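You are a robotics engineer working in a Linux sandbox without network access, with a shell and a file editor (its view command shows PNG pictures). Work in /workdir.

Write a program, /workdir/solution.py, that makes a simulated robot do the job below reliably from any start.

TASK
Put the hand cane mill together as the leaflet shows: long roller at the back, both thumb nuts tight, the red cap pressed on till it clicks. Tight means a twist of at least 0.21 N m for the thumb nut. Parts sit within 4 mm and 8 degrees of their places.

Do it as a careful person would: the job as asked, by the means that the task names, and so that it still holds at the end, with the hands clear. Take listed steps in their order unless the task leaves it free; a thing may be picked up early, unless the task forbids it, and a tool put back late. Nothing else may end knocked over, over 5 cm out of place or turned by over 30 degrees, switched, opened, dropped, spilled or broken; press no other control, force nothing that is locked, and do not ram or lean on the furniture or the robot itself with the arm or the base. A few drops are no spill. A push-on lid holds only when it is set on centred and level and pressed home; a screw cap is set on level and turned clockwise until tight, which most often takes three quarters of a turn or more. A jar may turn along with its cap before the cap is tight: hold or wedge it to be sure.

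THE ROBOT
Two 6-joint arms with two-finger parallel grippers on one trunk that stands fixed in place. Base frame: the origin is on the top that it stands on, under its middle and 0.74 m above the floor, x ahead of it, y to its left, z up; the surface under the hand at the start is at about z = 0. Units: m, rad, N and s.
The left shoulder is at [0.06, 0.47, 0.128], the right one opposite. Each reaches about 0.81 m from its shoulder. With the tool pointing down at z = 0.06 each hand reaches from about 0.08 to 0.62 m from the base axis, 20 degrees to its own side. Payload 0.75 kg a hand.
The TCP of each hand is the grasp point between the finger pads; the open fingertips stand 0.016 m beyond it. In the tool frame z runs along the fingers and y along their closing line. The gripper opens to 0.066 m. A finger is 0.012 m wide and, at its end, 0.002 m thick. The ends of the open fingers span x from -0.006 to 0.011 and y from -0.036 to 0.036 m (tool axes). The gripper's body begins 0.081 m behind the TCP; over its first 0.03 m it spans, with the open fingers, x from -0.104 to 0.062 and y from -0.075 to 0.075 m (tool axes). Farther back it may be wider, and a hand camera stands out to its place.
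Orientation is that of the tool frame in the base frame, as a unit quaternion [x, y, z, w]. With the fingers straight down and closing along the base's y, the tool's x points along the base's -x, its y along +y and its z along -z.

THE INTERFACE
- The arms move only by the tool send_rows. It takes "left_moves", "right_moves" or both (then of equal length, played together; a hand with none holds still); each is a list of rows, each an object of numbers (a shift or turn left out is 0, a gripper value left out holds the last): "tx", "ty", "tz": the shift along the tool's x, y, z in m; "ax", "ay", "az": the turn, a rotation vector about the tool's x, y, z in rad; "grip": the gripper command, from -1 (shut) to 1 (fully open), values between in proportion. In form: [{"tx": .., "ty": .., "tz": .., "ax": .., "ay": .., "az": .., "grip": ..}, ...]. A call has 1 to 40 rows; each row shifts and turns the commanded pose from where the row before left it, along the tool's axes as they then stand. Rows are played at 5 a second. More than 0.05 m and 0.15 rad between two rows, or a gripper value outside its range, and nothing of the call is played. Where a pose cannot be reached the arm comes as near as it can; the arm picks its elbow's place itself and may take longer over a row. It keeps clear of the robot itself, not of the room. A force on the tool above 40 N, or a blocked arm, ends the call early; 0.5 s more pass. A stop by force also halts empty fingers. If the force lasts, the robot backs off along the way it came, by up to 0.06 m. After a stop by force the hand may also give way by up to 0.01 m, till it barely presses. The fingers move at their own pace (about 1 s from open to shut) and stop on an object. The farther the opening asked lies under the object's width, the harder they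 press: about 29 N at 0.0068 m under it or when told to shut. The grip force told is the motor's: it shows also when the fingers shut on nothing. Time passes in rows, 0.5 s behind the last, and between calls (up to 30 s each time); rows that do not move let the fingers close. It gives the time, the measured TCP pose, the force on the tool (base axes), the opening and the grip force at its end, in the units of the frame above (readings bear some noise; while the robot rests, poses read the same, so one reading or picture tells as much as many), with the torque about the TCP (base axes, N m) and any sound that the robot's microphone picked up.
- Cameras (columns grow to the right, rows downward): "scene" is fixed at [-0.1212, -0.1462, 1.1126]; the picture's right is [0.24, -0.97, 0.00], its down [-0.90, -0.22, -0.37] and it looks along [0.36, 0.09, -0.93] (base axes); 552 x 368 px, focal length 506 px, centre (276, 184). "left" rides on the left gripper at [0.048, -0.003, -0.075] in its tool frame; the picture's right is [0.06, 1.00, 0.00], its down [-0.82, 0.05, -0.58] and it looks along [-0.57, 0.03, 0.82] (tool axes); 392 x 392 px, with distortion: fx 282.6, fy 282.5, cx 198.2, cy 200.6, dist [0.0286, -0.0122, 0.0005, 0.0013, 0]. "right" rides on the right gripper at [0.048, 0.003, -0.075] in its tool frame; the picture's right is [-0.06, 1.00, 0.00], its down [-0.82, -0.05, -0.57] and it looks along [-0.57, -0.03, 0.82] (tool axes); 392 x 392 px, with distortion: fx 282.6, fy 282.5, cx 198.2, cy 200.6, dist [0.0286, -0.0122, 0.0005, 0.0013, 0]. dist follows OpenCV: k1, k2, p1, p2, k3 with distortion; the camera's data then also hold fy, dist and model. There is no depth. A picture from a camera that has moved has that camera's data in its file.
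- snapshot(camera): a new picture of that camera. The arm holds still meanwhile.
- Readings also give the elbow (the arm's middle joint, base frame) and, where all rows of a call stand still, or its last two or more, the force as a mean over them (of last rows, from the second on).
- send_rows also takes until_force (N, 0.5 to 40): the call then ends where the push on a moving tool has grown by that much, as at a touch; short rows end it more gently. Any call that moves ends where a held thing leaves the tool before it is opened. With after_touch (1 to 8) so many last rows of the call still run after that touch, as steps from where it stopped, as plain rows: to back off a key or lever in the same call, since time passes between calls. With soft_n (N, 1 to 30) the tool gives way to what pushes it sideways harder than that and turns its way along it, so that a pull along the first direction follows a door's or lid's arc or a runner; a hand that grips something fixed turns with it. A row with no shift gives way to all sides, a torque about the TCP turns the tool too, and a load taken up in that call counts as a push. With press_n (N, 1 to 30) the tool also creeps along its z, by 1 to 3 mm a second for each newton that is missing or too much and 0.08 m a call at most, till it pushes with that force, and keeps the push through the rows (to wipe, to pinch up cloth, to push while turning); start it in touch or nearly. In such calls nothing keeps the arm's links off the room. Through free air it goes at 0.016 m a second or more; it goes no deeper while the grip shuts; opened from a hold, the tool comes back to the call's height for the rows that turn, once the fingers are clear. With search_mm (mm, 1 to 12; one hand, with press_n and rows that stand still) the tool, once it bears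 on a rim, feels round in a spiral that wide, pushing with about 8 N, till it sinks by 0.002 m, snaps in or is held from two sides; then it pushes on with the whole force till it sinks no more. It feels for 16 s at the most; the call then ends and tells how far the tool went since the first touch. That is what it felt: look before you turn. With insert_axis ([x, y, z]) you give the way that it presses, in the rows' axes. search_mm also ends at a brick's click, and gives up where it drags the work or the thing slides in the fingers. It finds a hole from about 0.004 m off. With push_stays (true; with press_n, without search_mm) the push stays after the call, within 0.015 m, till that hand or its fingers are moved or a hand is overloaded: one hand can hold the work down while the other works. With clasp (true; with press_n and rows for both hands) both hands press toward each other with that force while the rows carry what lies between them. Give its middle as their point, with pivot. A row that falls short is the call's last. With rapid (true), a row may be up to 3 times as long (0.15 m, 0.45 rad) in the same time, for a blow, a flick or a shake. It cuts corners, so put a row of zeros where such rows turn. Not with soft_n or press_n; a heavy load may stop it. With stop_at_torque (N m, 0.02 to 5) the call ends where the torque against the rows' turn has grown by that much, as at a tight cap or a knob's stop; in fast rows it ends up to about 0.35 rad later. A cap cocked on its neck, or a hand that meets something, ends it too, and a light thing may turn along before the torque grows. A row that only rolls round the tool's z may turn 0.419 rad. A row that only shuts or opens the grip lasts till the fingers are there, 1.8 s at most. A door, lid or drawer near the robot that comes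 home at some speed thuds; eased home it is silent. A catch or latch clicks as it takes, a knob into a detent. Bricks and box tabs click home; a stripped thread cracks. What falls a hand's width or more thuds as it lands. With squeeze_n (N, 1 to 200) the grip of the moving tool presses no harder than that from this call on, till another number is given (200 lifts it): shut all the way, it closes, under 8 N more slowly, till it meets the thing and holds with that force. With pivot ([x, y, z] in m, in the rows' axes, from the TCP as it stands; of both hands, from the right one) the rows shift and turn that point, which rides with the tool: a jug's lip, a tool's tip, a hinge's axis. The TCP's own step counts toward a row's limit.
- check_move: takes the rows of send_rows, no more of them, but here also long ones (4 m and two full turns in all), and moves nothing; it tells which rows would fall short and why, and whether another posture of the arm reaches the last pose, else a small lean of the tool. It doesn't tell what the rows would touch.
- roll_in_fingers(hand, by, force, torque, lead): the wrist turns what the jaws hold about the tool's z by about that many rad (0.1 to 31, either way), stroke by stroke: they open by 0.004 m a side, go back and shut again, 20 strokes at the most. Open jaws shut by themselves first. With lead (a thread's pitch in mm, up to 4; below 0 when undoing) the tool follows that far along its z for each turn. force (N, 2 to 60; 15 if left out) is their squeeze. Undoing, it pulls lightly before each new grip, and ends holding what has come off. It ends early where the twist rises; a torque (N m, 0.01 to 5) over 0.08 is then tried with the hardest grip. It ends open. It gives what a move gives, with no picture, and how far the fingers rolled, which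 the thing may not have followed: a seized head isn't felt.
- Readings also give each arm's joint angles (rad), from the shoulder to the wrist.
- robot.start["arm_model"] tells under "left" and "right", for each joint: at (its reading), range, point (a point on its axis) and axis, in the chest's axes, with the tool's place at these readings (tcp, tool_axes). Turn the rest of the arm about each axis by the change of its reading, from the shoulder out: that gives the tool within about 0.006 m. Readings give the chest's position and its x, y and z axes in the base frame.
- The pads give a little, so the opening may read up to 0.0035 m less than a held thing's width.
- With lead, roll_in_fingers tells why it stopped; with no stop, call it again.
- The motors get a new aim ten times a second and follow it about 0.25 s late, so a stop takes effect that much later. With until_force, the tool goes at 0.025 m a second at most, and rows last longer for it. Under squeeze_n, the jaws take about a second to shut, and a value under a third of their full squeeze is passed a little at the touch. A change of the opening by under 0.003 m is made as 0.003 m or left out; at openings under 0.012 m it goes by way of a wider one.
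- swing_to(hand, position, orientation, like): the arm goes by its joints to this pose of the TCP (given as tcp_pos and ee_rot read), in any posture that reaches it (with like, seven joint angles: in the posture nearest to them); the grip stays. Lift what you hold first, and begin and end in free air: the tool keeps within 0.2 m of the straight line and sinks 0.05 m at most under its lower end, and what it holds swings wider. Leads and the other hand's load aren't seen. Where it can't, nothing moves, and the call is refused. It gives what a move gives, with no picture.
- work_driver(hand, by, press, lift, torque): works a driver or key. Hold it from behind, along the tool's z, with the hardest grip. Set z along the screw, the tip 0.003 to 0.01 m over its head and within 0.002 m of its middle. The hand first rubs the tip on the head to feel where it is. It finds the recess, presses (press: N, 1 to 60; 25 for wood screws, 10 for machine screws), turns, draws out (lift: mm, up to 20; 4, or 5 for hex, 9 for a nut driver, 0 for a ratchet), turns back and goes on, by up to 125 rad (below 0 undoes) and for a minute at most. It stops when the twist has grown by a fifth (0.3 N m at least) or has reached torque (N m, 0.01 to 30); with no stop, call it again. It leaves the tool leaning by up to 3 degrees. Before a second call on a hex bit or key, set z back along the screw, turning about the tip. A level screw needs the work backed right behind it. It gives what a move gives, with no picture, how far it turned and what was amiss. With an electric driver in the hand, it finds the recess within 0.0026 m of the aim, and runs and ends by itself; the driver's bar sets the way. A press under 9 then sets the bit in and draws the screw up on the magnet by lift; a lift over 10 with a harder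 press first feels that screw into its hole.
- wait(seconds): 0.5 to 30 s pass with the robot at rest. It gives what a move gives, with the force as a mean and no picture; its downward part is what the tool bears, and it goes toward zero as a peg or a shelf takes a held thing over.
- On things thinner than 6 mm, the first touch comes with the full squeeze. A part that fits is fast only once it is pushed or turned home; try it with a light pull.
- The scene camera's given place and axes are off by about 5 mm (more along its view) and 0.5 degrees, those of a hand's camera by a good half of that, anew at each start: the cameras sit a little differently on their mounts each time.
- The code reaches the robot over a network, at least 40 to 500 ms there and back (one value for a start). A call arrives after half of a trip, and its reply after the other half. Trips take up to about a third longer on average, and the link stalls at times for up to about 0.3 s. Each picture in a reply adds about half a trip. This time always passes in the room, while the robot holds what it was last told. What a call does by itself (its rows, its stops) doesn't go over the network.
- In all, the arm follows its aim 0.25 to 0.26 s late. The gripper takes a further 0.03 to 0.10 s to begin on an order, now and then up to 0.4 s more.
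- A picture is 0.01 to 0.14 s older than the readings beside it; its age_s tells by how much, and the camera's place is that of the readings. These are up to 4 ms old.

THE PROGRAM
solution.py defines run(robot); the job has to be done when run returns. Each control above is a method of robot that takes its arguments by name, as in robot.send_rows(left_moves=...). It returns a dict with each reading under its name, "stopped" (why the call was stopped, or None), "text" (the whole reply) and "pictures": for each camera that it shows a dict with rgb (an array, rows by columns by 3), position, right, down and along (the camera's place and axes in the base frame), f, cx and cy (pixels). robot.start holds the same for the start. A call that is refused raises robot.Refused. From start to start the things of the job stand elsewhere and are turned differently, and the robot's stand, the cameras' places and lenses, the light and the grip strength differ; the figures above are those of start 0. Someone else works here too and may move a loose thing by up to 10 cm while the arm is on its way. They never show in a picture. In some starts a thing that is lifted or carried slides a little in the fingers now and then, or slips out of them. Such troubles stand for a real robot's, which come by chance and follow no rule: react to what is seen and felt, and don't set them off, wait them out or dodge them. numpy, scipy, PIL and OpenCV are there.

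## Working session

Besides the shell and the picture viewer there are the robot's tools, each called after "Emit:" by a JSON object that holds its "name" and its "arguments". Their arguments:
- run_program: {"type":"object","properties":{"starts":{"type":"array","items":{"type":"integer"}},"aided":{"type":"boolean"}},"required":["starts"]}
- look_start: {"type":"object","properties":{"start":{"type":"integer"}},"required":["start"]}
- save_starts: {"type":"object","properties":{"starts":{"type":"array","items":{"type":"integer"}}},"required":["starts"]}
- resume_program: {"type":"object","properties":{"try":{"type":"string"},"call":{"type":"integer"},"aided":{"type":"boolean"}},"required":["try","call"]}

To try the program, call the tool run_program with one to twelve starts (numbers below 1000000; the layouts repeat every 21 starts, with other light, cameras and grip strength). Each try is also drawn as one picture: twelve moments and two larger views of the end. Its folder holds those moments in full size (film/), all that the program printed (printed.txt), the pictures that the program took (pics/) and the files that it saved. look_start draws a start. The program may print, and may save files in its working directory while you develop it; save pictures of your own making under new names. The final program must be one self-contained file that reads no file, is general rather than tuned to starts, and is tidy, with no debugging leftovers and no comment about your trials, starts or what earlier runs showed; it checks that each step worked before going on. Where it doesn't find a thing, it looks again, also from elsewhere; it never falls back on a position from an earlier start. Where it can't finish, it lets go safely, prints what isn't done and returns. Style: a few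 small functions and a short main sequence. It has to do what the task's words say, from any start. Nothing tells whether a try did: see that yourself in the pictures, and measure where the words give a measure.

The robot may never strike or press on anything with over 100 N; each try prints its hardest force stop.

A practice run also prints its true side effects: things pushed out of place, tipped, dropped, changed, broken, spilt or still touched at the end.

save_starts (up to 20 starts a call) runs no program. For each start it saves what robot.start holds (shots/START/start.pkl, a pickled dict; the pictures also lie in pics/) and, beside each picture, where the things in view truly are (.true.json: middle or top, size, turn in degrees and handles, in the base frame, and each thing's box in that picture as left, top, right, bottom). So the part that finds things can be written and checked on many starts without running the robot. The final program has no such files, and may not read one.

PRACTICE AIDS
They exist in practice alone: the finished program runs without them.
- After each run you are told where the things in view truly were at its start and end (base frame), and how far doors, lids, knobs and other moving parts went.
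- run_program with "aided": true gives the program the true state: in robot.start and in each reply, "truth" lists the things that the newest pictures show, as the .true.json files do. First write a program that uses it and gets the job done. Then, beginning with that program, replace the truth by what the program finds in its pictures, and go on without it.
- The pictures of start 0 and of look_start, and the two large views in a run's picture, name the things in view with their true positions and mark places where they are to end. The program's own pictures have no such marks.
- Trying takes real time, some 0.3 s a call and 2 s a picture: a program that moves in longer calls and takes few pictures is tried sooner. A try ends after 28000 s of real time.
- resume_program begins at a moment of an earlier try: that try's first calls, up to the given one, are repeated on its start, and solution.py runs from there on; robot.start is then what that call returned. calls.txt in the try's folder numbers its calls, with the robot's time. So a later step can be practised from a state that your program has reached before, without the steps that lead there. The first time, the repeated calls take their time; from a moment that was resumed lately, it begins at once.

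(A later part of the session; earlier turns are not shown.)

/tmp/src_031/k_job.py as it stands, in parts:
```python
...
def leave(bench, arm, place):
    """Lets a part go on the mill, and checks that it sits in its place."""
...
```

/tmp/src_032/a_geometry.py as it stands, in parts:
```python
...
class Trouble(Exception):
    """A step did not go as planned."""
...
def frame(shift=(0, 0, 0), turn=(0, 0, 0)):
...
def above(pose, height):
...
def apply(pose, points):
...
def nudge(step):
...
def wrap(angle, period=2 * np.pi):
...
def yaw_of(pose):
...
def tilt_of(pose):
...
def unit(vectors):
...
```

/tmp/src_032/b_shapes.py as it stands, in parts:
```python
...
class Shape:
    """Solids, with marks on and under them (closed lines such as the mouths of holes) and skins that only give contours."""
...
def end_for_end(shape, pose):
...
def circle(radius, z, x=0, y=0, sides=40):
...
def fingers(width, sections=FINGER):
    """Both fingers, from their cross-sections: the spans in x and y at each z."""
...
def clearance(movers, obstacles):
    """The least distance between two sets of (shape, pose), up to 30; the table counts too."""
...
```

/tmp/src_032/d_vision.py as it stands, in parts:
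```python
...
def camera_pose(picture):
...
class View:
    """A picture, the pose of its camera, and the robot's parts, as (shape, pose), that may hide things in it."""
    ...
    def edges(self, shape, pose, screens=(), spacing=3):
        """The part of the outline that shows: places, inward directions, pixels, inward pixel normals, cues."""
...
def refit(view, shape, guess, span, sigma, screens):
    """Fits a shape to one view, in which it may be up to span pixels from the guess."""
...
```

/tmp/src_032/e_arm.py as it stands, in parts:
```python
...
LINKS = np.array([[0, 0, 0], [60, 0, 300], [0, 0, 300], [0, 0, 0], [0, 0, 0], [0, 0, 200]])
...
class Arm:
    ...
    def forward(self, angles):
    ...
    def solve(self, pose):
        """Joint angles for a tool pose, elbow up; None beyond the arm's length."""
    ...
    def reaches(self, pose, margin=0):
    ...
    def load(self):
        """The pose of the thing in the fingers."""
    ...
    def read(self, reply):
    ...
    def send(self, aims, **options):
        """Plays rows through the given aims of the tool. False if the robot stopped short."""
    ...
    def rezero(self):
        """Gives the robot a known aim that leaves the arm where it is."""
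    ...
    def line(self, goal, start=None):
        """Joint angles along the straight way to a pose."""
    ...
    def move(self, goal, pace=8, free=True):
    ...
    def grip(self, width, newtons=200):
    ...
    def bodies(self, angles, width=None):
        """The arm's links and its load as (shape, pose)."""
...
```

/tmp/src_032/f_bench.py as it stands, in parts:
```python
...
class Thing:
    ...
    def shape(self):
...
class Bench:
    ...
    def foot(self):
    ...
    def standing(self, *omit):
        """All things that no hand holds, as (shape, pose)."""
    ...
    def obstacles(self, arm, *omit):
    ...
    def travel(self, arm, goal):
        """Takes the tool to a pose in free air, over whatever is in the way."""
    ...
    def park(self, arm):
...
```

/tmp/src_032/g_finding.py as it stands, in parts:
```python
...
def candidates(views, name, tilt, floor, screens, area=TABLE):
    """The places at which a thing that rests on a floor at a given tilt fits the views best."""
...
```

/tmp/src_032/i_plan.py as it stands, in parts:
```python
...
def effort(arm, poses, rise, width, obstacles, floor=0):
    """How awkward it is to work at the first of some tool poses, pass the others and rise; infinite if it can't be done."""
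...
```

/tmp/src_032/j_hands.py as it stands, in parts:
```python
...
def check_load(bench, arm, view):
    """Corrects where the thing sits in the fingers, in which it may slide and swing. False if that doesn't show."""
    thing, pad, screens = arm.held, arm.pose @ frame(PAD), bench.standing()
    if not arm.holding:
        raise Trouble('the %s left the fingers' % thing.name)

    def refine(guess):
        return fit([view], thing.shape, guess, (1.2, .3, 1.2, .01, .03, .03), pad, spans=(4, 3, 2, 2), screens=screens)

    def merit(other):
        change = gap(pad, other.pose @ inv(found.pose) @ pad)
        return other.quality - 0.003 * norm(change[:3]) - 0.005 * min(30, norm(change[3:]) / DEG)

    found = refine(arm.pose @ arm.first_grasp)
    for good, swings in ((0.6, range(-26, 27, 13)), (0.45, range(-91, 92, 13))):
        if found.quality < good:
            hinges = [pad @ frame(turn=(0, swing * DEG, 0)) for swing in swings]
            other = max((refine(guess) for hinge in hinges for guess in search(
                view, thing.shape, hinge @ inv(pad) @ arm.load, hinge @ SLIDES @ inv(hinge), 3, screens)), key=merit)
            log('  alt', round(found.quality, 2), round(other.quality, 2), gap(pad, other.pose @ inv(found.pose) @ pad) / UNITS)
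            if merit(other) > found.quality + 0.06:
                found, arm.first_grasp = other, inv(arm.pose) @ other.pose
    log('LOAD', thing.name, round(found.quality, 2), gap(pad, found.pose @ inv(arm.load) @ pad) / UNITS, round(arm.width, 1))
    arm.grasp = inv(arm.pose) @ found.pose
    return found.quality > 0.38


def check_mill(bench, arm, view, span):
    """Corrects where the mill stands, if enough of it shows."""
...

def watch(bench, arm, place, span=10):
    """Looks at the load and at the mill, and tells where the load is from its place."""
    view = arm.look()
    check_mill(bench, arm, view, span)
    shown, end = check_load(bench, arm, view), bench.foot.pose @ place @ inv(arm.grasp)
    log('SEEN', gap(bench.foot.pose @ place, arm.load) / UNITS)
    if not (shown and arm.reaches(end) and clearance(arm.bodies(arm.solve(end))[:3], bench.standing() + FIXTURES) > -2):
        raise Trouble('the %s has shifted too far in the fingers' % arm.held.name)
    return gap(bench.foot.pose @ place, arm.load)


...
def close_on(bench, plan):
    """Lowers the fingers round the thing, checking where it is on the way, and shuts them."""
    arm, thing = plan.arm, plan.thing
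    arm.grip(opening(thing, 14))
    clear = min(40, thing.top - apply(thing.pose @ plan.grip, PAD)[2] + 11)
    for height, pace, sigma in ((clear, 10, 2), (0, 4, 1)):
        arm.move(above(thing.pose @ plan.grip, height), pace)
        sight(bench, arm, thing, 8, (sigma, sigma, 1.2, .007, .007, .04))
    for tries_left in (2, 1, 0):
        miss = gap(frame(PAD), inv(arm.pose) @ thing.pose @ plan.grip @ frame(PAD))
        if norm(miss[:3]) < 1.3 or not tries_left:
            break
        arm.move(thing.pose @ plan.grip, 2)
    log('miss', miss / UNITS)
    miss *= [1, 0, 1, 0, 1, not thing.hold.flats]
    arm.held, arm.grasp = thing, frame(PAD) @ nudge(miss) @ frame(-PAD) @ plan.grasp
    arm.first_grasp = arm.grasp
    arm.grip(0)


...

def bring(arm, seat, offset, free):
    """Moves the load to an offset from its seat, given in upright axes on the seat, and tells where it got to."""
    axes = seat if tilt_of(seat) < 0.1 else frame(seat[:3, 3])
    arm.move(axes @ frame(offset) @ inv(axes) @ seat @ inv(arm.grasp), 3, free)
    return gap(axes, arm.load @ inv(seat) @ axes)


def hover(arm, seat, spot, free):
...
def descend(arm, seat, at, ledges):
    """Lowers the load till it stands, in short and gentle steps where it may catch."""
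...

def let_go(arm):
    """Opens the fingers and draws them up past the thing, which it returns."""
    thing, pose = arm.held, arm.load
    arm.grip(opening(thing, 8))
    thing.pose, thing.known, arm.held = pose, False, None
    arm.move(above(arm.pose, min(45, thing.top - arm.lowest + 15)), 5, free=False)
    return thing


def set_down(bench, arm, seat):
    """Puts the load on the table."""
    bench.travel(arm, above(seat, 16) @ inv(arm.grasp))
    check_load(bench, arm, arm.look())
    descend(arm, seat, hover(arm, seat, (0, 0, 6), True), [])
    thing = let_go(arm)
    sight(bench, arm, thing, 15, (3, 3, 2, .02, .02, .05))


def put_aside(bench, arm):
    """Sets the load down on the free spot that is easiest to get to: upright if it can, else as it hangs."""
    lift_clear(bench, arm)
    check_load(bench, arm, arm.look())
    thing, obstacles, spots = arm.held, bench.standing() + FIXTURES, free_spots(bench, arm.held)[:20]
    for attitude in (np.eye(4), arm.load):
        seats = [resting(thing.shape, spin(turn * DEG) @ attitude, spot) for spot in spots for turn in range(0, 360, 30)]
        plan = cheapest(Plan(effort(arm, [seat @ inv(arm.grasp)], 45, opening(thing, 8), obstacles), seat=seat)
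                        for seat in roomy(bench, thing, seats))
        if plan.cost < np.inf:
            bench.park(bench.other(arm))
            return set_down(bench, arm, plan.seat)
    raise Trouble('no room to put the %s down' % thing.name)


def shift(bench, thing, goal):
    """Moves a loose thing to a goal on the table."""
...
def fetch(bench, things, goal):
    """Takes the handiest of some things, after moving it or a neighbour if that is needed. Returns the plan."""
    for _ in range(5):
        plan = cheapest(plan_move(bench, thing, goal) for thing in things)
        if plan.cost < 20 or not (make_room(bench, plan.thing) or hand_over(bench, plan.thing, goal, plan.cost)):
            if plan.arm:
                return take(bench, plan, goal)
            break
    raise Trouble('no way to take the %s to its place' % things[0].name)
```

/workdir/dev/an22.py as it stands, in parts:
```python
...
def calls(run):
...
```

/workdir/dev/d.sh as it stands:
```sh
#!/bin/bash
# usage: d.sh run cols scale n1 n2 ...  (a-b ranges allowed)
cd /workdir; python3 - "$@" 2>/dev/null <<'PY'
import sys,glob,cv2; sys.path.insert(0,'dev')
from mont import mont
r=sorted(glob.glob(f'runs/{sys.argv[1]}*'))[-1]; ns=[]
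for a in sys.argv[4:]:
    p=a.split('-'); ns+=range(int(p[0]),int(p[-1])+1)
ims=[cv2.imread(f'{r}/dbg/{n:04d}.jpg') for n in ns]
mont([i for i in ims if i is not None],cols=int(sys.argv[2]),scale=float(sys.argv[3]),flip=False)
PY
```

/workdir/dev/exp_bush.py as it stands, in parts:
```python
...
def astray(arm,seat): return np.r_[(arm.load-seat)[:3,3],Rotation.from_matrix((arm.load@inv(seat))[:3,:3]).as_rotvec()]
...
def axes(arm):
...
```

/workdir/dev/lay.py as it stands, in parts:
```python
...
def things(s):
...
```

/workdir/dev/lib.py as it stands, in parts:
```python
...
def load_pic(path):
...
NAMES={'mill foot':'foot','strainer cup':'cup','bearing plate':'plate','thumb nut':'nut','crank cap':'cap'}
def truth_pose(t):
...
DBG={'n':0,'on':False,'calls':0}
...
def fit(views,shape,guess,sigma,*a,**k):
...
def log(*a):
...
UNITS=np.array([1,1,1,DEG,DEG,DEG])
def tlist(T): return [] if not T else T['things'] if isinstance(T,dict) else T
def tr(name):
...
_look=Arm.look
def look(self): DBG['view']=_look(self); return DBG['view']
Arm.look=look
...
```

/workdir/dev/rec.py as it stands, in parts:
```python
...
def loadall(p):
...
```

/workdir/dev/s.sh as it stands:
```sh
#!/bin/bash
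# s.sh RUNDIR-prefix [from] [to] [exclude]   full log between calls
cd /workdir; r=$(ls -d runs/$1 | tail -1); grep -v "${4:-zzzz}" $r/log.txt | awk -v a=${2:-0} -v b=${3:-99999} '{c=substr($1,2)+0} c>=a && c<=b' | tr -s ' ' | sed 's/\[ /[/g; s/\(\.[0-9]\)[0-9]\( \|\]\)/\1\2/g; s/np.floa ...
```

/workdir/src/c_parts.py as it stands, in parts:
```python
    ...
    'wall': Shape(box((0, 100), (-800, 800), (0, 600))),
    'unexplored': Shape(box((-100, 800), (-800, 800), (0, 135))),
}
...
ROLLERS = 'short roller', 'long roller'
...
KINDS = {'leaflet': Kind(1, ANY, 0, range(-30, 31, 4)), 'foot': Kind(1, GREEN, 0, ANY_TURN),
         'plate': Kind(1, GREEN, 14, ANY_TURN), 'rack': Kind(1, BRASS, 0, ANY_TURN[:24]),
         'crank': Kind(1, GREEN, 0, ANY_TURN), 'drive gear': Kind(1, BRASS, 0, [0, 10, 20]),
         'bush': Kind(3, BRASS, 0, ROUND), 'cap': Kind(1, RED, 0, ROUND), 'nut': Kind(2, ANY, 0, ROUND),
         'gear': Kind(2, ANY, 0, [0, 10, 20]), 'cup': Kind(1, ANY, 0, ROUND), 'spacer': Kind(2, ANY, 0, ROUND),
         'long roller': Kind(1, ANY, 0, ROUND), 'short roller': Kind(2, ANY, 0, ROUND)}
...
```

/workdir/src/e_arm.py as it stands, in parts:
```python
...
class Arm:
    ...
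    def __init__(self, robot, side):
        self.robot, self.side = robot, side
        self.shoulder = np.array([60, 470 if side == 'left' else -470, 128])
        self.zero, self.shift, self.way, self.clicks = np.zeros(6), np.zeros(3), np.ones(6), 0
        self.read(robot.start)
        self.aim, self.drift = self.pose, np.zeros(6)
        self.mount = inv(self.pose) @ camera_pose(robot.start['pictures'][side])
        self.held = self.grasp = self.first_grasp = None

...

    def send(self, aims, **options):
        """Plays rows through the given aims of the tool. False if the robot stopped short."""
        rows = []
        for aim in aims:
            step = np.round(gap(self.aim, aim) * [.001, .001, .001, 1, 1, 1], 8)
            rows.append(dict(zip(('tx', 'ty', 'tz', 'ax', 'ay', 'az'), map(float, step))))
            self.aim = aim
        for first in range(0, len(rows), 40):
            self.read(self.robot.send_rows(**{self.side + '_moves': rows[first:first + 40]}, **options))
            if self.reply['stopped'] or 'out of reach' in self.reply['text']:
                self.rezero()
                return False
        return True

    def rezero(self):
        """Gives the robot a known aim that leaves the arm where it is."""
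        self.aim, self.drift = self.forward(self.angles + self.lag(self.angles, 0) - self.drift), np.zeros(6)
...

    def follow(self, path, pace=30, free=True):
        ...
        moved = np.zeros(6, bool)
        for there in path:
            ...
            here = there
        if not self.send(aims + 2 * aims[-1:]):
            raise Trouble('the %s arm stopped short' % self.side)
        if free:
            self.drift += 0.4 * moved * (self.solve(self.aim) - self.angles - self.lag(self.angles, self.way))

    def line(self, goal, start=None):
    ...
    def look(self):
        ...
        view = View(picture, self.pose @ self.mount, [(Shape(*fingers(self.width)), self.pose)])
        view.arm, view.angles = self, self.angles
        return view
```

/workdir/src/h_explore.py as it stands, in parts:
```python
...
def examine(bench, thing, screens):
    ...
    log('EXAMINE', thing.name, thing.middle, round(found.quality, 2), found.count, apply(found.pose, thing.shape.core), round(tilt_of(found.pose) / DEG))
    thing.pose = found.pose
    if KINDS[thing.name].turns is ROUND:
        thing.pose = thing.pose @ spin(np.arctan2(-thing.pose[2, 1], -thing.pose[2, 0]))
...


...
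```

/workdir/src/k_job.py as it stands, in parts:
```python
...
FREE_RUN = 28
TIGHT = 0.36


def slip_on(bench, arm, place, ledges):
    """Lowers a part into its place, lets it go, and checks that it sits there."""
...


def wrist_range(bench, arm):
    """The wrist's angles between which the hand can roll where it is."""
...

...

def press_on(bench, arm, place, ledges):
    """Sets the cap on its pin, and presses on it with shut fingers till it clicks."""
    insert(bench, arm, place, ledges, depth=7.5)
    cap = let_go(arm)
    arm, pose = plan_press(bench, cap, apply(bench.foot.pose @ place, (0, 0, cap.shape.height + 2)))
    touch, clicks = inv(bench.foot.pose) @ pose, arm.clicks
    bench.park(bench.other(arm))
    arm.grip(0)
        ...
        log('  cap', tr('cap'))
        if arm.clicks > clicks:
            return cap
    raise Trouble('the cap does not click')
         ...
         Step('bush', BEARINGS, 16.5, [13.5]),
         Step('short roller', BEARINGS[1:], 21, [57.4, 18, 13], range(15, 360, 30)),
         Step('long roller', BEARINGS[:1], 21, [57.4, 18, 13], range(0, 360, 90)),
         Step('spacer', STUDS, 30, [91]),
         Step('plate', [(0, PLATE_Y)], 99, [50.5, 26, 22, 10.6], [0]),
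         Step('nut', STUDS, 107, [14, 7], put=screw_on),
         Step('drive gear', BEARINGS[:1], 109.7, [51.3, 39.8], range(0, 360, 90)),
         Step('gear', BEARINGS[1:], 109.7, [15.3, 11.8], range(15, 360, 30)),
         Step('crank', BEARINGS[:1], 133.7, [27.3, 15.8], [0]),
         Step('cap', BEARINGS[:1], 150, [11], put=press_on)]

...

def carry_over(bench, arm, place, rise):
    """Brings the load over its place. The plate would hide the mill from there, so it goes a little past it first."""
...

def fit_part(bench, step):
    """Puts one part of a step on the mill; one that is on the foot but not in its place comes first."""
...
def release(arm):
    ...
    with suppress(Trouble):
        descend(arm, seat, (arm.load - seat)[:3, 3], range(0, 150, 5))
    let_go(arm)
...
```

```bash
cd /workdir; rm -rf /tmp/src_033; cp -r src /tmp/src_033; python3 - <<'E'
import re
def sub(f,a,b,n=1):
    s=open('src/'+f).read(); assert s.count(a)>=1,(f,a); open('src/'+f,'w').write(s.replace(a,b) if n==0 else s.replace(a,b,n))
def between(f,a,b,new):
    s=open('src/'+f).read(); i=s.index(a); j=s.index(b,i); open('src/'+f,'w').write(s[:i]+new+s[j:])

# ---- arm
between('e_arm.py','    def send(self','    def rezero','''    def send(self, aims, **options):
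        """Plays rows through the given aims of the tool. False if the robot stopped short."""
        first = gap(self.aim, aims[0])
        count = int(max(norm(first[:3]) / 40, norm(first[3:5]) / 0.1)) + 1
        aims = [self.aim @ nudge(first * k / count) for k in range(1, count)] + aims
        for batch in (aims[k:k + 40] for k in range(0, len(aims), 40)):
            steps = np.round([gap(a, b) * [.001, .001, .001, 1, 1, 1] for a, b in zip([self.aim, *batch], batch)], 8)
            rows = [dict(zip(('tx', 'ty', 'tz', 'ax', 'ay', 'az'), step)) for step in steps.tolist()]
            self.read(self.robot.send_rows(**{self.side + '_moves': rows}, **options))
            self.aim = batch[-1]
            if self.reply['stopped'] or 'out of reach' in self.reply['text']:
                self.rezero()
                return False
        return True

''')
sub('e_arm.py','''        if not self.send(aims + 2 * aims[-1:]):
            raise Trouble('the %s arm stopped short' % self.side)
        if free:
            self.drift += 0.4 * moved * (self.solve(self.aim) - self.angles - self.lag(self.angles, self.way))
''','''        self.play(aims)
        if free:
            self.drift += 0.4 * moved * (self.solve(self.aim) - self.angles - self.lag(self.angles, self.way))

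    def creep(self, poses, pace):
        """Shifts the aim by as much as some near poses are from the tool, so that a push that it has is kept."""
        here, aim, aims = self.joints, self.solve(self.aim), []
        for pose in poses:
            there, rows = self.line(pose, pose)[0], int(norm((pose - self.forward(here))[:3, 3]) / pace) + 1
            way = np.where(abs(there - here) > 3e-4, np.sign(there - here), self.way)
            aim = aim + self.lag(there, way) - self.lag(here, self.way)
            aims += [self.forward(aim + (there - here) * k / rows) for k in range(1, rows + 1)]
            aim, here, self.way = aim + there - here, there, way
        self.play(aims)

    def play(self, aims):
        if not self.send(aims + 2 * aims[-1:]):
            raise Trouble('the %s arm stopped short' % self.side)
''')
sub('e_arm.py',"self.held = self.grasp = self.first_grasp = None","self.held = self.grasp = self.first_grasp = self.bumped = None")
between('e_arm.py','    def look(self)','        view.arm, view.angles','''    def view(self, picture, pose):
        return View(picture, pose @ self.mount, [(Shape(*fingers(self.width)), pose)])

    def look(self):
        view = self.view(self.robot.snapshot(camera=self.side)['pictures'][self.side], self.pose)
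''')

# ---- hands
sub('j_hands.py','''    def refine(guess):
        return fit([view], thing.shape, guess, (1.2, .3, 1.2, .01, .03, .03), pad, spans=(4, 3, 2, 2), screens=screens)
''','''    def refine(guess, swing=0):
        start = pad @ frame(turn=(0, swing * DEG, 0)) @ inv(pad) @ guess
        return fit([view], thing.shape, guess, (1.2, .3, 1.2, .01, .1 if arm.bumped else .03, .03), pad, start, (4, 3, 2, 2), screens)
''')
sub('j_hands.py','''    found = refine(arm.pose @ arm.first_grasp)
''','''    found = refine(arm.pose @ arm.first_grasp)
    if arm.bumped:
        other = max((refine(arm.pose @ arm.first_grasp, swing) for swing in (-7, 7)), key=merit)
        found = other if other.quality > found.quality + 0.03 else found
''')
sub('j_hands.py',"    arm.first_grasp = arm.grasp\n    arm.grip(0)","    arm.first_grasp, arm.bumped = arm.grasp, False\n    arm.grip(0)")
sub('j_hands.py','''tells where the load is from its place."""''','''tells how far the load is from its place."""''')
sub('j_hands.py','''    return gap(bench.foot.pose @ place, arm.load)
''','''    return astray(arm, bench.foot.pose @ place)
''')
sub('j_hands.py','''def watch(bench''','''def astray(arm, seat):
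    """How far the load is from a seat, along the base's axes."""
    return (arm.load - seat)[:3, 3]


def watch(bench''')
between('j_hands.py','def bring(arm','def let_go','''STIFFNESS = 2.5
STIRS = 1.2, 1.8, 2.4, 3
PECKS = np.r_[np.zeros((2, 2)), circle(1.5, 0, sides=4)[[0, 2, 1, 3], :2]]


def steered(arm, shift, turn):
    """The tool's pose once the wrist alone, whose joints stick least, has shifted the load sideways and turned it."""
    wrist = apply(arm.pose, -LINKS[5])
    x, y, z = arm.load[:3, 3] - wrist
    return frame(wrist, ((turn * x - shift[1]) / z, (shift[0] + turn * y) / z, turn)) @ frame(-wrist) @ arm.pose


def sink(arm, seat, step, steer):
    """Lowers the load by a step, steering it over the seat if asked to. Tells by how much it fell short."""
    height = arm.load[2, 3] - step
    goal = steered(arm, -astray(arm, seat), yaw_of(seat @ inv(arm.load))) if steer else arm.pose
    arm.creep([above(goal, height - (goal @ arm.grasp)[2, 3])], 3)
    return arm.load[2, 3] - height


def stir(arm, radius):
    """Moves the load round a small circle, twisting it to and fro. Tells how far it sank."""
    height, twist = arm.load[2, 3], min(0.03, 0.6 / arm.held.shape.radius) * 2 / radius
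    ring = circle(radius, 0, sides=8)[:, :2]
    arm.creep([steered(arm, (x, y), twist * x * y) for x, y in (*ring, ring[0], (0, 0))], 1.3)
    arm.bumped = True
    return height - arm.load[2, 3]


def lower(arm, seat, ledges, depth, end=-6, mouth=np.inf):
    """Lowers the load to a height over its seat; False if it comes to stand before that.

    Down to the mouth it is steered. Near ledges and under depth it goes in short steps; over depth it is stirred where it catches.
    """
    lag, ease, stirs, caught = 0, None, 0, np.inf
    while (height := astray(arm, seat)[2]) > end:
        strain = 0 if ease is None else lag + (arm.force[2] - ease) / STIFFNESS
        log('  at', astray(arm, seat), 'F', arm.force, 'strain', round(strain, 1), round(lag, 1), true_of(arm))
        if strain < (2.6 if height > depth else 5):
            step = np.clip(height - max([depth] + [ledge + 2.5 for ledge in ledges if ledge < height + 3.5]), 1.1, 8)
            lag += sink(arm, seat, step, height > mouth + 0.5)
            if ease is None or step > 3 and lag < 2:
                lag, ease = 0, arm.force[2]
            continue
        stirs, caught = stirs * (height > caught - 3), height
        if height < depth or stirs == len(STIRS):
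            return False
        lag -= stir(arm, STIRS[stirs])
        log('  stirred', STIRS[stirs])
        lag, stirs = min(lag, 1.4 - (arm.force[2] - ease) / STIFFNESS), stirs + 1
    return True


def insert(bench, arm, place, ledges, depth=4):
    """Works the load down to within depth of its place on the foot, or till it clicks; the last ledge is the mouth."""
    at, clicks = np.array([0, 0, ledges[0]]), arm.clicks
    for aside in PECKS:
        aimed, guided = frame((*aside, 0)) @ place, at[2] + 8 < ledges[-1]
        arm.move(frame(at * [guided, guided, 1] + [0, 0, 8]) @ bench.foot.pose @ aimed @ inv(arm.grasp), 3, not arm.bumped)
        if lower(arm, bench.foot.pose @ aimed, ledges, depth, ledges[-1] + 4, ledges[-1]):
            watch(bench, arm, place)
            lower(arm, bench.foot.pose @ aimed, ledges, depth, mouth=ledges[-1])
        at = watch(bench, arm, place)
        log('PECK', arm.held.name, aside, 'IN' if at[2] < depth else 'stuck', at, true_of(arm))
        if at[2] < depth or arm.clicks > clicks:
            return
    raise Trouble('the %s does not go in' % arm.held.name)


''')
sub('j_hands.py',"    descend(arm, seat, hover(arm, seat, (0, 0, 6), True), [])\n","    arm.move(above(seat, 9) @ inv(arm.grasp), 3)\n    lower(arm, seat, [], 12, mouth=3)\n")
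sub('j_hands.py',"effort(arm, [seat @ inv(arm.grasp)], 45,","effort(arm, [above(seat, 7) @ inv(arm.grasp)], 40,")
sub('j_hands.py','''            break
    raise Trouble('no way to take the %s to its place' % things[0].name)''','''            break
    plan.thing.lost = True
    raise Trouble('no way to take the %s to its place' % plan.thing.name)''')

# ---- job
between('k_job.py','def slip_on','def wrist_range','''def leave(bench, arm, place, proud=0):
    """Lets the load go, and checks that it sits in its place, or at most so much over it."""
    thing = let_go(arm)
    view = arm.look()
    check_mill(bench, arm, view, 10)
    seat = above(bench.foot.pose @ place, proud / 2)
    found = refit(view, thing.shape, seat, 8, (1.5, 1.5, 2 + proud / 2, .02, .02, .06), bench.standing(thing))
    thing.pose, miss = found.pose, gap(seat, found.pose)
    log('RESULT', thing.name, round(found.quality, 2), miss / UNITS, tr(thing.name))
    if found.quality < 0.25 or norm(miss[:3]) > 3.5 + proud / 2 or norm(miss[3:5]) > (5 + proud) * DEG:
        raise Trouble('the %s does not sit in its place' % thing.name)
    return thing


def slip_on(bench, arm, place, ledges):
    insert(bench, arm, place, ledges)
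    return leave(bench, arm, place)


def rock_on(bench, arm, place, ledges):
    """Lowers the plate over the studs; where it catches on the three journals, tilts it to meet them one by one."""
    insert(bench, arm, place, ledges, depth=JOURNALS + 5)
    for roll, pitch in ROCKS * 3:
        at, seat = astray(arm, bench.foot.pose @ place), bench.foot.pose @ place @ frame(turn=(roll * DEG, pitch * DEG, 0))
        if at[2] < 4:
            return leave(bench, arm, place)
        log('ROCK', roll, pitch, tr('short roller'), tr('long roller'))
        arm.move(frame((*at[:2], JOURNALS + 6)) @ seat @ inv(arm.grasp), 2, free=False)
        lower(arm, seat, [JOURNALS, JOURNALS - 2], 4)
        watch(bench, arm, place)
    raise Trouble('the plate does not go down')


''')
sub('k_job.py','TIGHT = 0.36\n','''TIGHT = 0.36
JOURNALS = 10.6
ROCKS = [(0, 0), (-3, 1), (-3, -1), (3, 1), (3, -1), (0, 1.5), (0, -1.5)]
''')
between('k_job.py','def press_on','    arm, pose = plan_press','''def press_on(bench, arm, place, ledges):
    """Sets the cap on its pin, and presses on it with shut fingers till it clicks."""
    clicks = sum(arm.clicks for arm in bench.arms)
    insert(bench, arm, place, ledges, depth=8.5)
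    cap = leave(bench, arm, place, proud=6)
''')
between('k_job.py','    touch, clicks = inv','    bench.park(bench.other(arm))','    touch = inv(bench.foot.pose) @ pose\n')
sub('k_job.py',"        if arm.clicks > clicks:\n            return cap","        if sum(arm.clicks for arm in bench.arms) > clicks:\n            return cap")
sub('k_job.py',"[57.4, 18, 13]","[57.4, 18]",0)
sub('k_job.py',"[50.5, 26, 22, 10.6], [0]),","[50.5, 26, 22], [0], rock_on),")
sub('k_job.py',"[14, 7], put","[14], put")
sub('k_job.py',"[15.3, 11.8]","[15.3]")
sub('k_job.py',"150, [11], put","150, [12.5], put")
between('k_job.py','def carry_over','def fit_part','''def outlook(bench, arm, goal):
    """That pose, on a level line through a goal and as near to it as can be, from which the mill shows well."""
    def merit(shift):
        pose = frame(shift * unit(goal[:3, 0] * [1, 1, 0])) @ goal
        if shift and not (arm.reaches(pose, 0.03) and clearance(arm.bodies(arm.solve(pose)), bench.obstacles(arm)) > 8):
            return -np.inf, pose
        view = arm.view(bench.robot.start['pictures'][arm.side], pose)
        return min(250, len(view.edges(mill, bench.foot.pose, [(arm.held.shape, pose @ arm.grasp)])[0])) - abs(shift) / 2, pose

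    mill = bench.mill()
    return max(map(merit, (0, -40, 40, -60, 60, -80, 80, 105, 130)), key=lambda entry: entry[0])[1]


def carry_over(bench, arm, place, rise):
    """Brings the load over its place, by way of a pose from which the mill shows if it doesn't from there."""
    for _ in range(2):
        goal = above(bench.foot.pose @ place, rise) @ inv(arm.grasp)
        there = norm((arm.pose - goal)[:3, 3]) < 25
        if not there:
            bench.travel(arm, goal if _ else outlook(bench, arm, goal))
            watch(bench, arm, place, 20)


''')
sub('k_job.py',"descend(arm, seat, (arm.load - seat)[:3, 3], range(0, 150, 5))","lower(arm, seat, [], np.inf)")

# ---- exploring
sub('c_parts.py',"Shape(box((-100, 800), (-800, 800), (0, 135))),","Shape(box((-100, 800), (-800, 800), (0, 135)), box((540, 800), (-800, 800), (135, 600))),")
sub('h_explore.py','''    thing.pose = found.pose
    if KINDS''','''    thing.pose = end_for_end(thing.shape, found.pose) if thing.name in ROLLERS and tilt_of(found.pose) > 2.3 else found.pose
    if KINDS''')
E
cat >> dev/lib.py <<'E'
def true_of(arm):
    L=[x for x in tlist(DBG.get('truth')) if arm.held and NAMES.get(x['name'],x['name'])==arm.held.name]; f=[x for x in tlist(DBG.get('truth')) if x['name']=='mill foot']
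    if not L or not f: return ''
    x=min(L,key=lambda x:norm(np.array(x['centre'])*1000-arm.pose[:3,3])); p=apply(inv(truth_pose(f[0])[1]),np.array(x['centre'])*1000)
    return f"T({p[0]:.0f} {p[1]:.0f} {p[2]:.0f}) t{x['tilt']}"
E
cat > dev/an42.py <<'E'
from rec import *
import lib
lib.log=lambda *a:None
class R:
    def __init__(s,st): s.start=st
def setup(d):
    f=min(glob.glob(d+'/state/*.pkl'),key=lambda s:int(s.split('/')[-1][:-4])); A,T=pickle.load(open(f,'rb')); n=int(f.split('/')[-1][:-4])
    C=loadall(d+'/calls.pkl'); st=dict(C[0][2]); st['pictures']={s:load_pic(d+f'/pics/000_{s}.png') for s in('left','right')}
    b=Bench(R(st)); shots=[c for c in C[:n] if c[0]=='snapshot']; P=[p for p in sorted(glob.glob(d+'/pics/*.png')) if not p.split('/')[-1].startswith('000')]
    raw,cal,whole=[],[],None
    for c,p in zip(shots,P):
        pic=load_pic(p); side=c[1]['camera']; assert side in p
        for a in b.arms: a.read(c[2])
        if side=='scene': whole=View(pic,camera_pose(pic),[body for arm in b.arms for body in arm.bodies(arm.joints)]); continue
        if whole is None: continue
        a=b.arms[side=='right']; v=A[side=='right']; raw.append(a.view(pic,a.pose))
        pose=frame(v['shift'])@a.forward(a.angles+v['zero']); cal.append(View(pic,pose@v['mount'],[(Shape(*fingers(a.width)),pose)]))
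    return whole,raw,cal,T
if __name__=='__main__':
  for d in sorted(glob.glob('/workdir/runs/032_start*')):
    if d.endswith('23'): continue
    whole,raw,cal,T=setup(d); F=[t['pose'] for t in T if t['name']=='foot'][0]; L=[t['pose'] for t in T if t['name']=='leaflet'][0]
    o=d[-2:]+f' n{len(cal)} was {L[:2,3].round()} {yaw_of(L)/DEG:.0f} '; t0=time.time()
    for V in ([whole],cal[:-9],[whole]+cal[:-9]):
        C=sorted(candidates(V,'leaflet',0,0,FIXTURES),key=lambda c:-c.score); c=C[0]; r=[x.score for x in C if norm(x.thing.middle-c.thing.middle)>40]
        o+=f"| {c.score:.1f}/{max(r,default=0):.1f} {c.thing.pose[:2,3].round()} {yaw_of(c.thing.pose)/DEG:.0f} "
    print(o,round(time.time()-t0),flush=True); t0=time.time()
    C=sorted([c for v in raw[6:-9] for c in candidates([v],'foot',0,0,FIXTURES)],key=lambda c:-c.score)
    print('    foot',[(round(c.score,1),*(c.thing.pose-F)[:2,3].round().tolist(),round(wrap(yaw_of(c.thing.pose@inv(F)))/DEG)) for c in C[:3]],'false',round(max([c.score for c in C if norm((c.thing.pose-F)[:2,3])>70],default=0),1),round(time.time()-t0),flush=True)
E
cd dev; export OMP_NUM_THREADS=1 OPENBLAS_NUM_THREADS=1; time python3 an42.py | sed 's/np.float64//g'
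```

```text
Traceback (most recent call last):
  File "/workdir/dev/an42.py", line 22, in <module>
    whole,raw,cal,T=setup(d); F=[t['pose'] for t in T if t['name']=='foot'][0]; L=[t['pose'] for t in T if t['name']=='leaflet'][0]
                    ~~~~~^^^
  File "/workdir/dev/an42.py", line 9, in setup
    b=Bench(R(st)); shots=[c for c in C[:n] if c[0]=='snapshot']; P=[p for p in sorted(glob.glob(d+'/pics/*.png')) if not p.split('/')[-1].startswith('000')]
  File "/workdir/src/f_bench.py", line 56, in __init__
    self.arms = [Arm(robot, 'left'), Arm(robot, 'right')]
                 ~~~^^^^^^^^^^^^^^^
  File "/workdir/src/e_arm.py", line 25, in __init__
    self.read(robot.start)
    ~~~~~~~~~^^^^^^^^^^^^^
  File "/workdir/src/e_arm.py", line 94, in read
    pose = frame(np.array(reply[self.side + '_tcp_pos']) * 1000 + self.shift,
                          ~~~~~^^^^^^^^^^^^^^^^^^^^^^^^
KeyError: 'left_tcp_pos'

real	0m0.819s
user	0m0.662s
sys	0m0.076s
```

```bash
cd /workdir; diff -rq src /tmp/src_033; grep -n "^def " src/j_hands.py src/k_job.py | cut -c1-110; cd dev; python3 - <<'E'
from rec import *
C=loadall('/workdir/runs/032_start21/calls.pkl')
for c in C[:12]: print(c[0],c[1].get('camera'),[k for k in c[2] if 'tcp' in k],list(c[2])[:6])
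E
ls /workdir/runs/032_start21/pics/*.png | head -8
```

```text
Files src/c_parts.py and /tmp/src_033/c_parts.py differ
Files src/e_arm.py and /tmp/src_033/e_arm.py differ
Files src/h_explore.py and /tmp/src_033/h_explore.py differ
Files src/j_hands.py and /tmp/src_033/j_hands.py differ
Files src/k_job.py and /tmp/src_033/k_job.py differ
src/j_hands.py:5:def square_hole(top):
src/j_hands.py:9:def square_end(top):
src/j_hands.py:22:def sight(bench, arm, thing, span, sigma):
src/j_hands.py:37:def check_load(bench, arm, view):
src/j_hands.py:68:def check_mill(bench, arm, view, span):
src/j_hands.py:80:def astray(arm, seat):
src/j_hands.py:85:def watch(bench, arm, place, span=10):
src/j_hands.py:98:def approach(bench, plan, goal):
src/j_hands.py:116:def close_on(bench, plan):
src/j_hands.py:136:def lift_clear(bench, arm):
src/j_hands.py:143:def take(bench, plan, goal):
src/j_hands.py:167:def steered(arm, shift, turn):
src/j_hands.py:174:def sink(arm, seat, step, steer):
src/j_hands.py:182:def stir(arm, radius):
src/j_hands.py:191:def lower(arm, seat, ledges, depth, end=-6, mouth=np.inf):
src/j_hands.py:215:def insert(bench, arm, place, ledges, depth=4):
src/j_hands.py:231:def let_go(arm):
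src/j_hands.py:240:def set_down(bench, arm, seat):
src/j_hands.py:250:def put_aside(bench, arm):
src/j_hands.py:265:def shift(bench, thing, goal):
src/j_hands.py:275:def make_room(bench, thing):
src/j_hands.py:286:def hand_over(bench, thing, goal, limit):
src/j_hands.py:298:def fetch(bench, things, goal):
src/k_job.py:12:def leave(bench, arm, place, proud=0):
src/k_job.py:26:def slip_on(bench, arm, place, ledges):
src/k_job.py:31:def rock_on(bench, arm, place, ledges):
src/k_job.py:45:def wrist_range(bench, arm):
src/k_job.py:56:def grip_anew(arm, angle, sink):
src/k_job.py:64:def tighten(arm):
src/k_job.py:75:def screw_on(bench, arm, place, ledges):
src/k_job.py:97:def plan_press(bench, thing, top):
src/k_job.py:105:def press_on(bench, arm, place, ledges):
src/k_job.py:144:def fitted_at(bench, names, place):
src/k_job.py:150:def empty_places(bench, step):
src/k_job.py:155:def seats_for(bench, step, thing):
src/k_job.py:164:def outlook(bench, arm, goal):
src/k_job.py:177:def carry_over(bench, arm, place, rise):
src/k_job.py:187:def fit_part(bench, step):
src/k_job.py:198:def recover(bench):
src/k_job.py:215:def carry_out(bench, step):
src/k_job.py:230:def release(arm):
src/k_job.py:238:def withdraw(bench):
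src/k_job.py:250:def run(robot):
snapshot left [] ['stopped', 'text', 'taken', 'truth']
swing_to None ['left_tcp_pos', 'right_tcp_pos'] ['stopped', 'text', 'time_s', 'left_tcp_pos', 'left_ee_rot', 'left_contact_force']
snapshot right [] ['stopped', 'text', 'taken', 'truth']
swing_to None ['left_tcp_pos', 'right_tcp_pos'] ['stopped', 'text', 'time_s', 'left_tcp_pos', 'left_ee_rot', 'left_contact_force']
send_rows None ['left_tcp_pos', 'right_tcp_pos'] ['stopped', 'text', 'time_s', 'left_tcp_pos', 'left_ee_rot', 'left_contact_force']
send_rows None ['left_tcp_pos', 'right_tcp_pos'] ['stopped', 'text', 'time_s', 'left_tcp_pos', 'left_ee_rot', 'left_contact_force']
snapshot scene [] ['stopped', 'text', 'taken', 'truth']
send_rows None ['left_tcp_pos', 'right_tcp_pos'] ['stopped', 'text', 'time_s', 'left_tcp_pos', 'left_ee_rot', 'left_contact_force']
snapshot left [] ['stopped', 'text', 'taken', 'truth']
send_rows None ['left_tcp_pos', 'right_tcp_pos'] ['stopped', 'text', 'time_s', 'left_tcp_pos', 'left_ee_rot', 'left_contact_force']
snapshot left [] ['stopped', 'text', 'taken', 'truth']
send_rows None ['left_tcp_pos', 'right_tcp_pos'] ['stopped', 'text', 'time_s', 'left_tcp_pos', 'left_ee_rot', 'left_contact_force']
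/workdir/runs/032_start21/pics/000_left.png
/workdir/runs/032_start21/pics/000_right.png
/workdir/runs/032_start21/pics/000_scene.png
/workdir/runs/032_start21/pics/001_left.png
/workdir/runs/032_start21/pics/003_right.png
/workdir/runs/032_start21/pics/009_scene.png
/workdir/runs/032_start21/pics/012_left.png
/workdir/runs/032_start21/pics/014_left.png
```

```bash
cd /workdir/dev; python3 - <<'E'
s=open('an42.py').read()
s=s.replace("st=dict(C[0][2])","st=dict(C[1][2])")
s=s.replace("shots=[c for c in C[:n] if c[0]=='snapshot']","shots=[(c[0],c[1],next((x[2] for x in C[i::-1] if 'left_tcp_pos' in x[2]),C[1][2])) for i,c in enumerate(C[:n]) if c[0]=='snapshot']")
open('an42.py','w').write(s)
E
export OMP_NUM_THREADS=1 OPENBLAS_NUM_THREADS=1; time python3 an42.py | sed 's/np.float64//g'
```

```text
Traceback (most recent call last):
  File "/workdir/dev/an42.py", line 22, in <module>
    whole,raw,cal,T=setup(d); F=[t['pose'] for t in T if t['name']=='foot'][0]; L=[t['pose'] for t in T if t['name']=='leaflet'][0]
                    ~~~~~^^^
  File "/workdir/dev/an42.py", line 12, in setup
    pic=load_pic(p); side=c[1]['camera']; assert side in p
                                                 ^^^^^^^^^
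AssertionError

real	0m1.223s
user	0m1.027s
sys	0m0.091s
```

```bash
cd /workdir/dev; sed -i "s#sorted(glob.glob(d+'/pics/\*.png'))#sorted(glob.glob(d+'/pics/*.png'),key=lambda p:int(p.split('/')[-1].split('_')[0]))#" an42.py; export OMP_NUM_THREADS=1 OPENBLAS_NUM_THREADS=1; time python3 an42.py | sed 's/np.float64//g'
```

```text
21 n43 was [ 546. -101.] 1 | 6.5/3.8 [ 546. -101.] 1 | 7.7/6.8 [ 165. -176.] 12 | 7.7/7.2 [ 165. -176.] 12  11
    foot [((7.3), 7.0, -20.0, 1), ((6.7), -6.0, -28.0, 0), ((6.2), 7.0, -24.0, 1)] false 2.4 14
22 n43 was [520. -20.] 1 | 6.9/4.1 [520. -20.] 1 | 7.9/7.0 [ 162. -111.] 6 | 7.9/7.8 [ 162. -111.] 6  10
    foot [((9.7), 3.0, -1.0, 0), ((8.4), 4.0, -1.0, 0), ((7.6), 5.0, -4.0, 0)] false 2.5 14
24 n43 was [542.   8.] 4 | 5.7/2.7 [542.   8.] 4 | 11.8/9.2 [84. 20.] 0 | 9.2/7.9 [  83. -106.] -1  10
    foot [((8.4), 5.0, -10.0, -2), ((7.5), 4.0, -8.0, -2), ((7.4), 3.0, -10.0, -2)] false 3.0 14
25 n65 was [ 537. -159.] 1 | 6.1/4.1 [ 537. -159.] 1 | 10.1/8.9 [ 380. -356.] -2 | 10.1/8.9 [ 380. -356.] -2  10
    foot [((9.6), -3.0, -8.0, 0), ((8.2), 11.0, -19.0, -1), ((8.0), 11.0, -18.0, 0)] false 3.1 19
26 n43 was [533.  -1.] 3 | 7.3/3.5 [533.  -1.] 3 | 10.3/8.6 [143.  -1.] -19 | 10.3/8.6 [143.  -1.] -19  8
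    foot [((8.0), 16.0, 1.0, 0), ((7.9), 16.0, 1.0, 0), ((6.7), 18.0, 6.0, 0)] false 2.8 11
27 n43 was [524.  76.] -1 | 6.3/3.4 [524.  76.] -1 | 6.0/5.6 [ 188. -105.] 31 | 6.7/6.0 [523.  77.] -1  8
    foot [((10.1), 3.0, -6.0, 3), ((7.5), 1.0, -11.0, 3), ((6.9), -3.0, -17.0, 3)] false 2.5 12
28 n43 was [521.   6.] 3 | 7.2/3.8 [521.   6.] 3 | 8.6/7.3 [162.  71.] 13 | 10.3/8.6 [522.   6.] 3  9
    foot [((8.5), -3.0, 0.0, 0), ((8.0), -20.0, -5.0, -2), ((8.0), -16.0, -3.0, -2)] false 2.6 14
29 n43 was [ 516. -140.] -4 | 6.1/3.6 [ 516. -140.] -4 | 7.2/7.0 [ 306. -178.] 7 | 7.2/7.0 [ 306. -178.] 7  9
    foot [((8.4), 12.0, -2.0, -1), ((8.4), 12.0, -2.0, -1), ((8.2), 8.0, -1.0, -2)] false 2.9 11
30 n43 was [ 520. -167.] 2 | 6.2/3.2 [ 520. -167.] 2 | 7.4/7.0 [298. -31.] 22 | 7.4/7.2 [298. -31.] 22  9
    foot [((10.2), 8.0, -5.0, -3), ((8.8), 6.0, -3.0, -3), ((8.5), -1.0, -10.0, -3)] false 3.0 12
31 n43 was [512. 117.] -1 | 5.3/3.6 [512. 117.] -1 | 9.7/7.4 [159.  21.] 3 | 9.7/7.4 [159.  21.] 3  9
    foot [((9.5), -8.0, 9.0, 2), ((9.3), -8.0, 9.0, 1), ((8.8), 2.0, 3.0, 1)] false 2.8 15
32 n65 was [ 524. -155.] -1 | 5.6/3.5 [ 524. -155.] -1 | 8.4/8.2 [ 386. -412.] -8 | 9.1/8.4 [ 521. -158.] -1  12
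    foot [((8.6), 9.0, -0.0, 1), ((8.2), 11.0, -1.0, 0), ((7.9), 8.0, -11.0, 1)] false 3.4 22
real	4m31.928s
user	4m29.487s
sys	0m1.523s
```

```bash
cd /workdir/dev; cat > an43.py <<'E'
from an42 import *
from multiprocessing import Pool
A=((520,-400),(690,400))
def one(d):
    whole,raw,cal,T=setup(d); L=[t['pose'] for t in T if t['name']=='leaflet'][0]
    o=d[-2:]+f' was {L[:2,3].round()} {yaw_of(L)/DEG:.0f} '; t0=time.time()
    for V in (cal[:34],[whole]+cal[:34]):
        C=sorted(candidates(V,'leaflet',0,0,FIXTURES,A),key=lambda c:-c.score); c=C[0]; r=[x.score for x in C if norm(x.thing.middle-c.thing.middle)>40]
        o+=f"| {c.score:.1f}/{max(r,default=0):.1f} {c.thing.pose[:2,3].round()} {yaw_of(c.thing.pose)/DEG:.0f} "
    return o+str(round(time.time()-t0))
if __name__=='__main__':
    with Pool(2) as P:
        for o in P.imap(one,[d for d in sorted(glob.glob('/workdir/runs/032_start*')) if not d.endswith('23')]): print(o)
E
export OMP_NUM_THREADS=1 OPENBLAS_NUM_THREADS=1; time python3 an43.py
```

```text
21 was [ 546. -101.] 1 | 3.9/3.9 [ 431. -413.] 11 | 7.2/3.4 [ 547. -101.] 1 2
22 was [520. -20.] 1 | 6.8/4.0 [517.  -6.] 0 | 7.8/4.7 [522.  -6.] 1 2
24 was [542.   8.] 4 | 4.5/3.3 [ 442. -387.] 0 | 6.5/2.2 [542.   8.] 4 1
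25 was [ 537. -159.] 1 | 5.8/5.2 [ 441. -369.] -3 | 6.6/3.8 [ 535. -160.] 1 3
26 was [533.  -1.] 3 | 5.6/3.6 [541.  -5.] 2 | 8.5/3.6 [531.  -1.] 3 2
27 was [524.  76.] -1 | 5.5/4.2 [529.  63.] -2 | 6.7/4.2 [523.  76.] -1 2
28 was [521.   6.] 3 | 7.1/4.9 [525.   6.] 3 | 10.3/4.4 [522.   6.] 3 1
29 was [ 516. -140.] -4 | 4.2/3.9 [ 479. -229.] -12 | 6.5/4.0 [ 510. -145.] -1 2
30 was [ 520. -167.] 2 | 4.4/3.0 [ 434. -311.] -6 | 6.4/3.6 [ 519. -167.] 2 2
31 was [512. 117.] -1 | 4.1/3.3 [525. 111.] 0 | 6.4/4.5 [514. 115.] 1 2
32 was [ 524. -155.] -1 | 4.4/2.6 [ 522. -156.] -1 | 7.2/3.2 [ 523. -155.] -1 2
real	0m14.039s
user	0m25.011s
sys	0m1.971s
```

```bash
cd /workdir; for r in 22 29 31; do awk '/===== plate/{f=1} f&&/MILL|SEEN/{print; n++} n>9{exit}' runs/032_start$r/log.txt | tr -s ' ' | cut -c1-100; echo; done; W=100 dev/s.sh 032_start22 545 552; dev/d.sh 032_start22 3 0.6 134 135 136 137 138 140
```

```text
c548 #134 MILL 0.95 66 [ 0.22 0.08 -0.11 0.01 0.07 0.31]
c548 #135 SEEN [-0.08 -4.08 60.27 -0.32 -0.17 0.1 ]
c565 #136 MILL 0.78 318 [-0.72 -0.14 -0.74 -0.05 0.28 0.01]
c565 #137 SEEN [-0.18 -0.98 8.18 0.15 -3.6 0.15]
c572 #138 MILL 0.74 291 [-0.36 -0.36 -0.13 -0.21 0. 0.21]
c572 #139 SEEN [-0.53 -0.72 11.51 0.23 -0.04 0.06]
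c577 #140 MILL 0.77 284 [ 0.39 0.22 -0.04 0.08 0.02 -0.03]
c577 #141 SEEN [-0.66 -0.58 11.56 -0.05 0.04 0.11]
c584 #142 MILL 0.77 289 [-0.05 -0.01 0.04 0.05 -0.08 -0.03]
c584 #143 SEEN [-0.68 -0.55 11.44 -0.1 -0.03 0.14]

c703 #174 MILL 0.96 61 [-0.09 -0.1 0.06 -0. 0.04 0.12]
c703 #175 SEEN [ 0.51 -1.09 58.29 -0.27 -0.28 -0.02]
c717 #176 MILL 0.76 247 [ 0.57 0.56 0.83 -0.12 0.1 0.03]
c717 #177 SEEN [-2.02 0.11 14.25 0.49 3.95 -0.21]
c725 #178 MILL 0.77 255 [ 0.1 -0.21 -0.02 -0.07 -0.1 0.05]
c725 #179 SEEN [-0.65 0.18 13.9 -0.38 4.05 -0.26]
c732 #180 MILL 0.78 315 [-0.17 0.21 0.26 0.04 0.09 0.07]
c732 #181 SEEN [-0.23 -0.51 8.33 -0.07 1.03 0.05]
c740 #182 MILL 0.73 305 [-0.31 -0.13 -0.34 -0.12 0.04 0.01]
c740 #183 SEEN [ 0.07 -0.58 8.71 -0.01 1.13 0.01]

c715 #186 MILL 0 0 [ 0. -0. 0. -0. 0. -0.]
c715 #187 SEEN [ 0.77 -1.47 58.22 -0.31 -0.52 0.28]
c732 #188 MILL 0.65 258 [ 1.53 0.7 -0.4 0.01 0.13 -0.04]
c732 #189 SEEN [-3.25 -0.89 10.53 0.24 -0.31 0.07]
c739 #190 MILL 0.69 264 [ 0.58 0.26 0.42 -0.12 -0.22 -0.34]
c739 #191 SEEN [-2.2 -0.94 9.93 0.08 0.62 0.21]
c745 #192 MILL 0.77 251 [ 0.03 -0.22 -0.16 0.05 0.02 0.06]
c745 #193 SEEN [-1.18 -0.39 11.6 0.19 -0.03 -0.12]
c753 #194 MILL 0.72 264 [-0.33 -0.04 0.11 -0.1 -0. 0.01]
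c753 #195 SEEN [-2.5 0.11 9.98 0.24 0.54 0.32]

c546 #132 LOAD plate 0.9 [-0.3 -0.0 0.1 -0.0 0.1 -0.0] 53.6
c548 #134 MILL 0.9 66 [0.2 0.0 -0.1 0.0 0.0 0.3]
c548 #134 LOAD plate 0.7 [0.0 0.0 -0.1 -0.1 0. 0. ] 53.6
c548 #135 SEEN [-0.0 -4.0 60.2 -0.3 -0.1 0.1 ]
c549 #135 over [0. 0. 54.5] [1. -2.3 53.7 -0.3 -0.0 0.1]
c550 #135 over [0. 0. 54.5] [1.0 0.1 54.7 0.2 -0.1 -0.2]
c551 #135 over [0. 0. 54.5] [-0.9 -0.5 54.6 0.1 0.2 0.3]
c552 #135 down 52.4 [-0.5 -0.8 50.1 -0.2 -0.0 -0.0] [-1.5 -1.8 -3.6]
```

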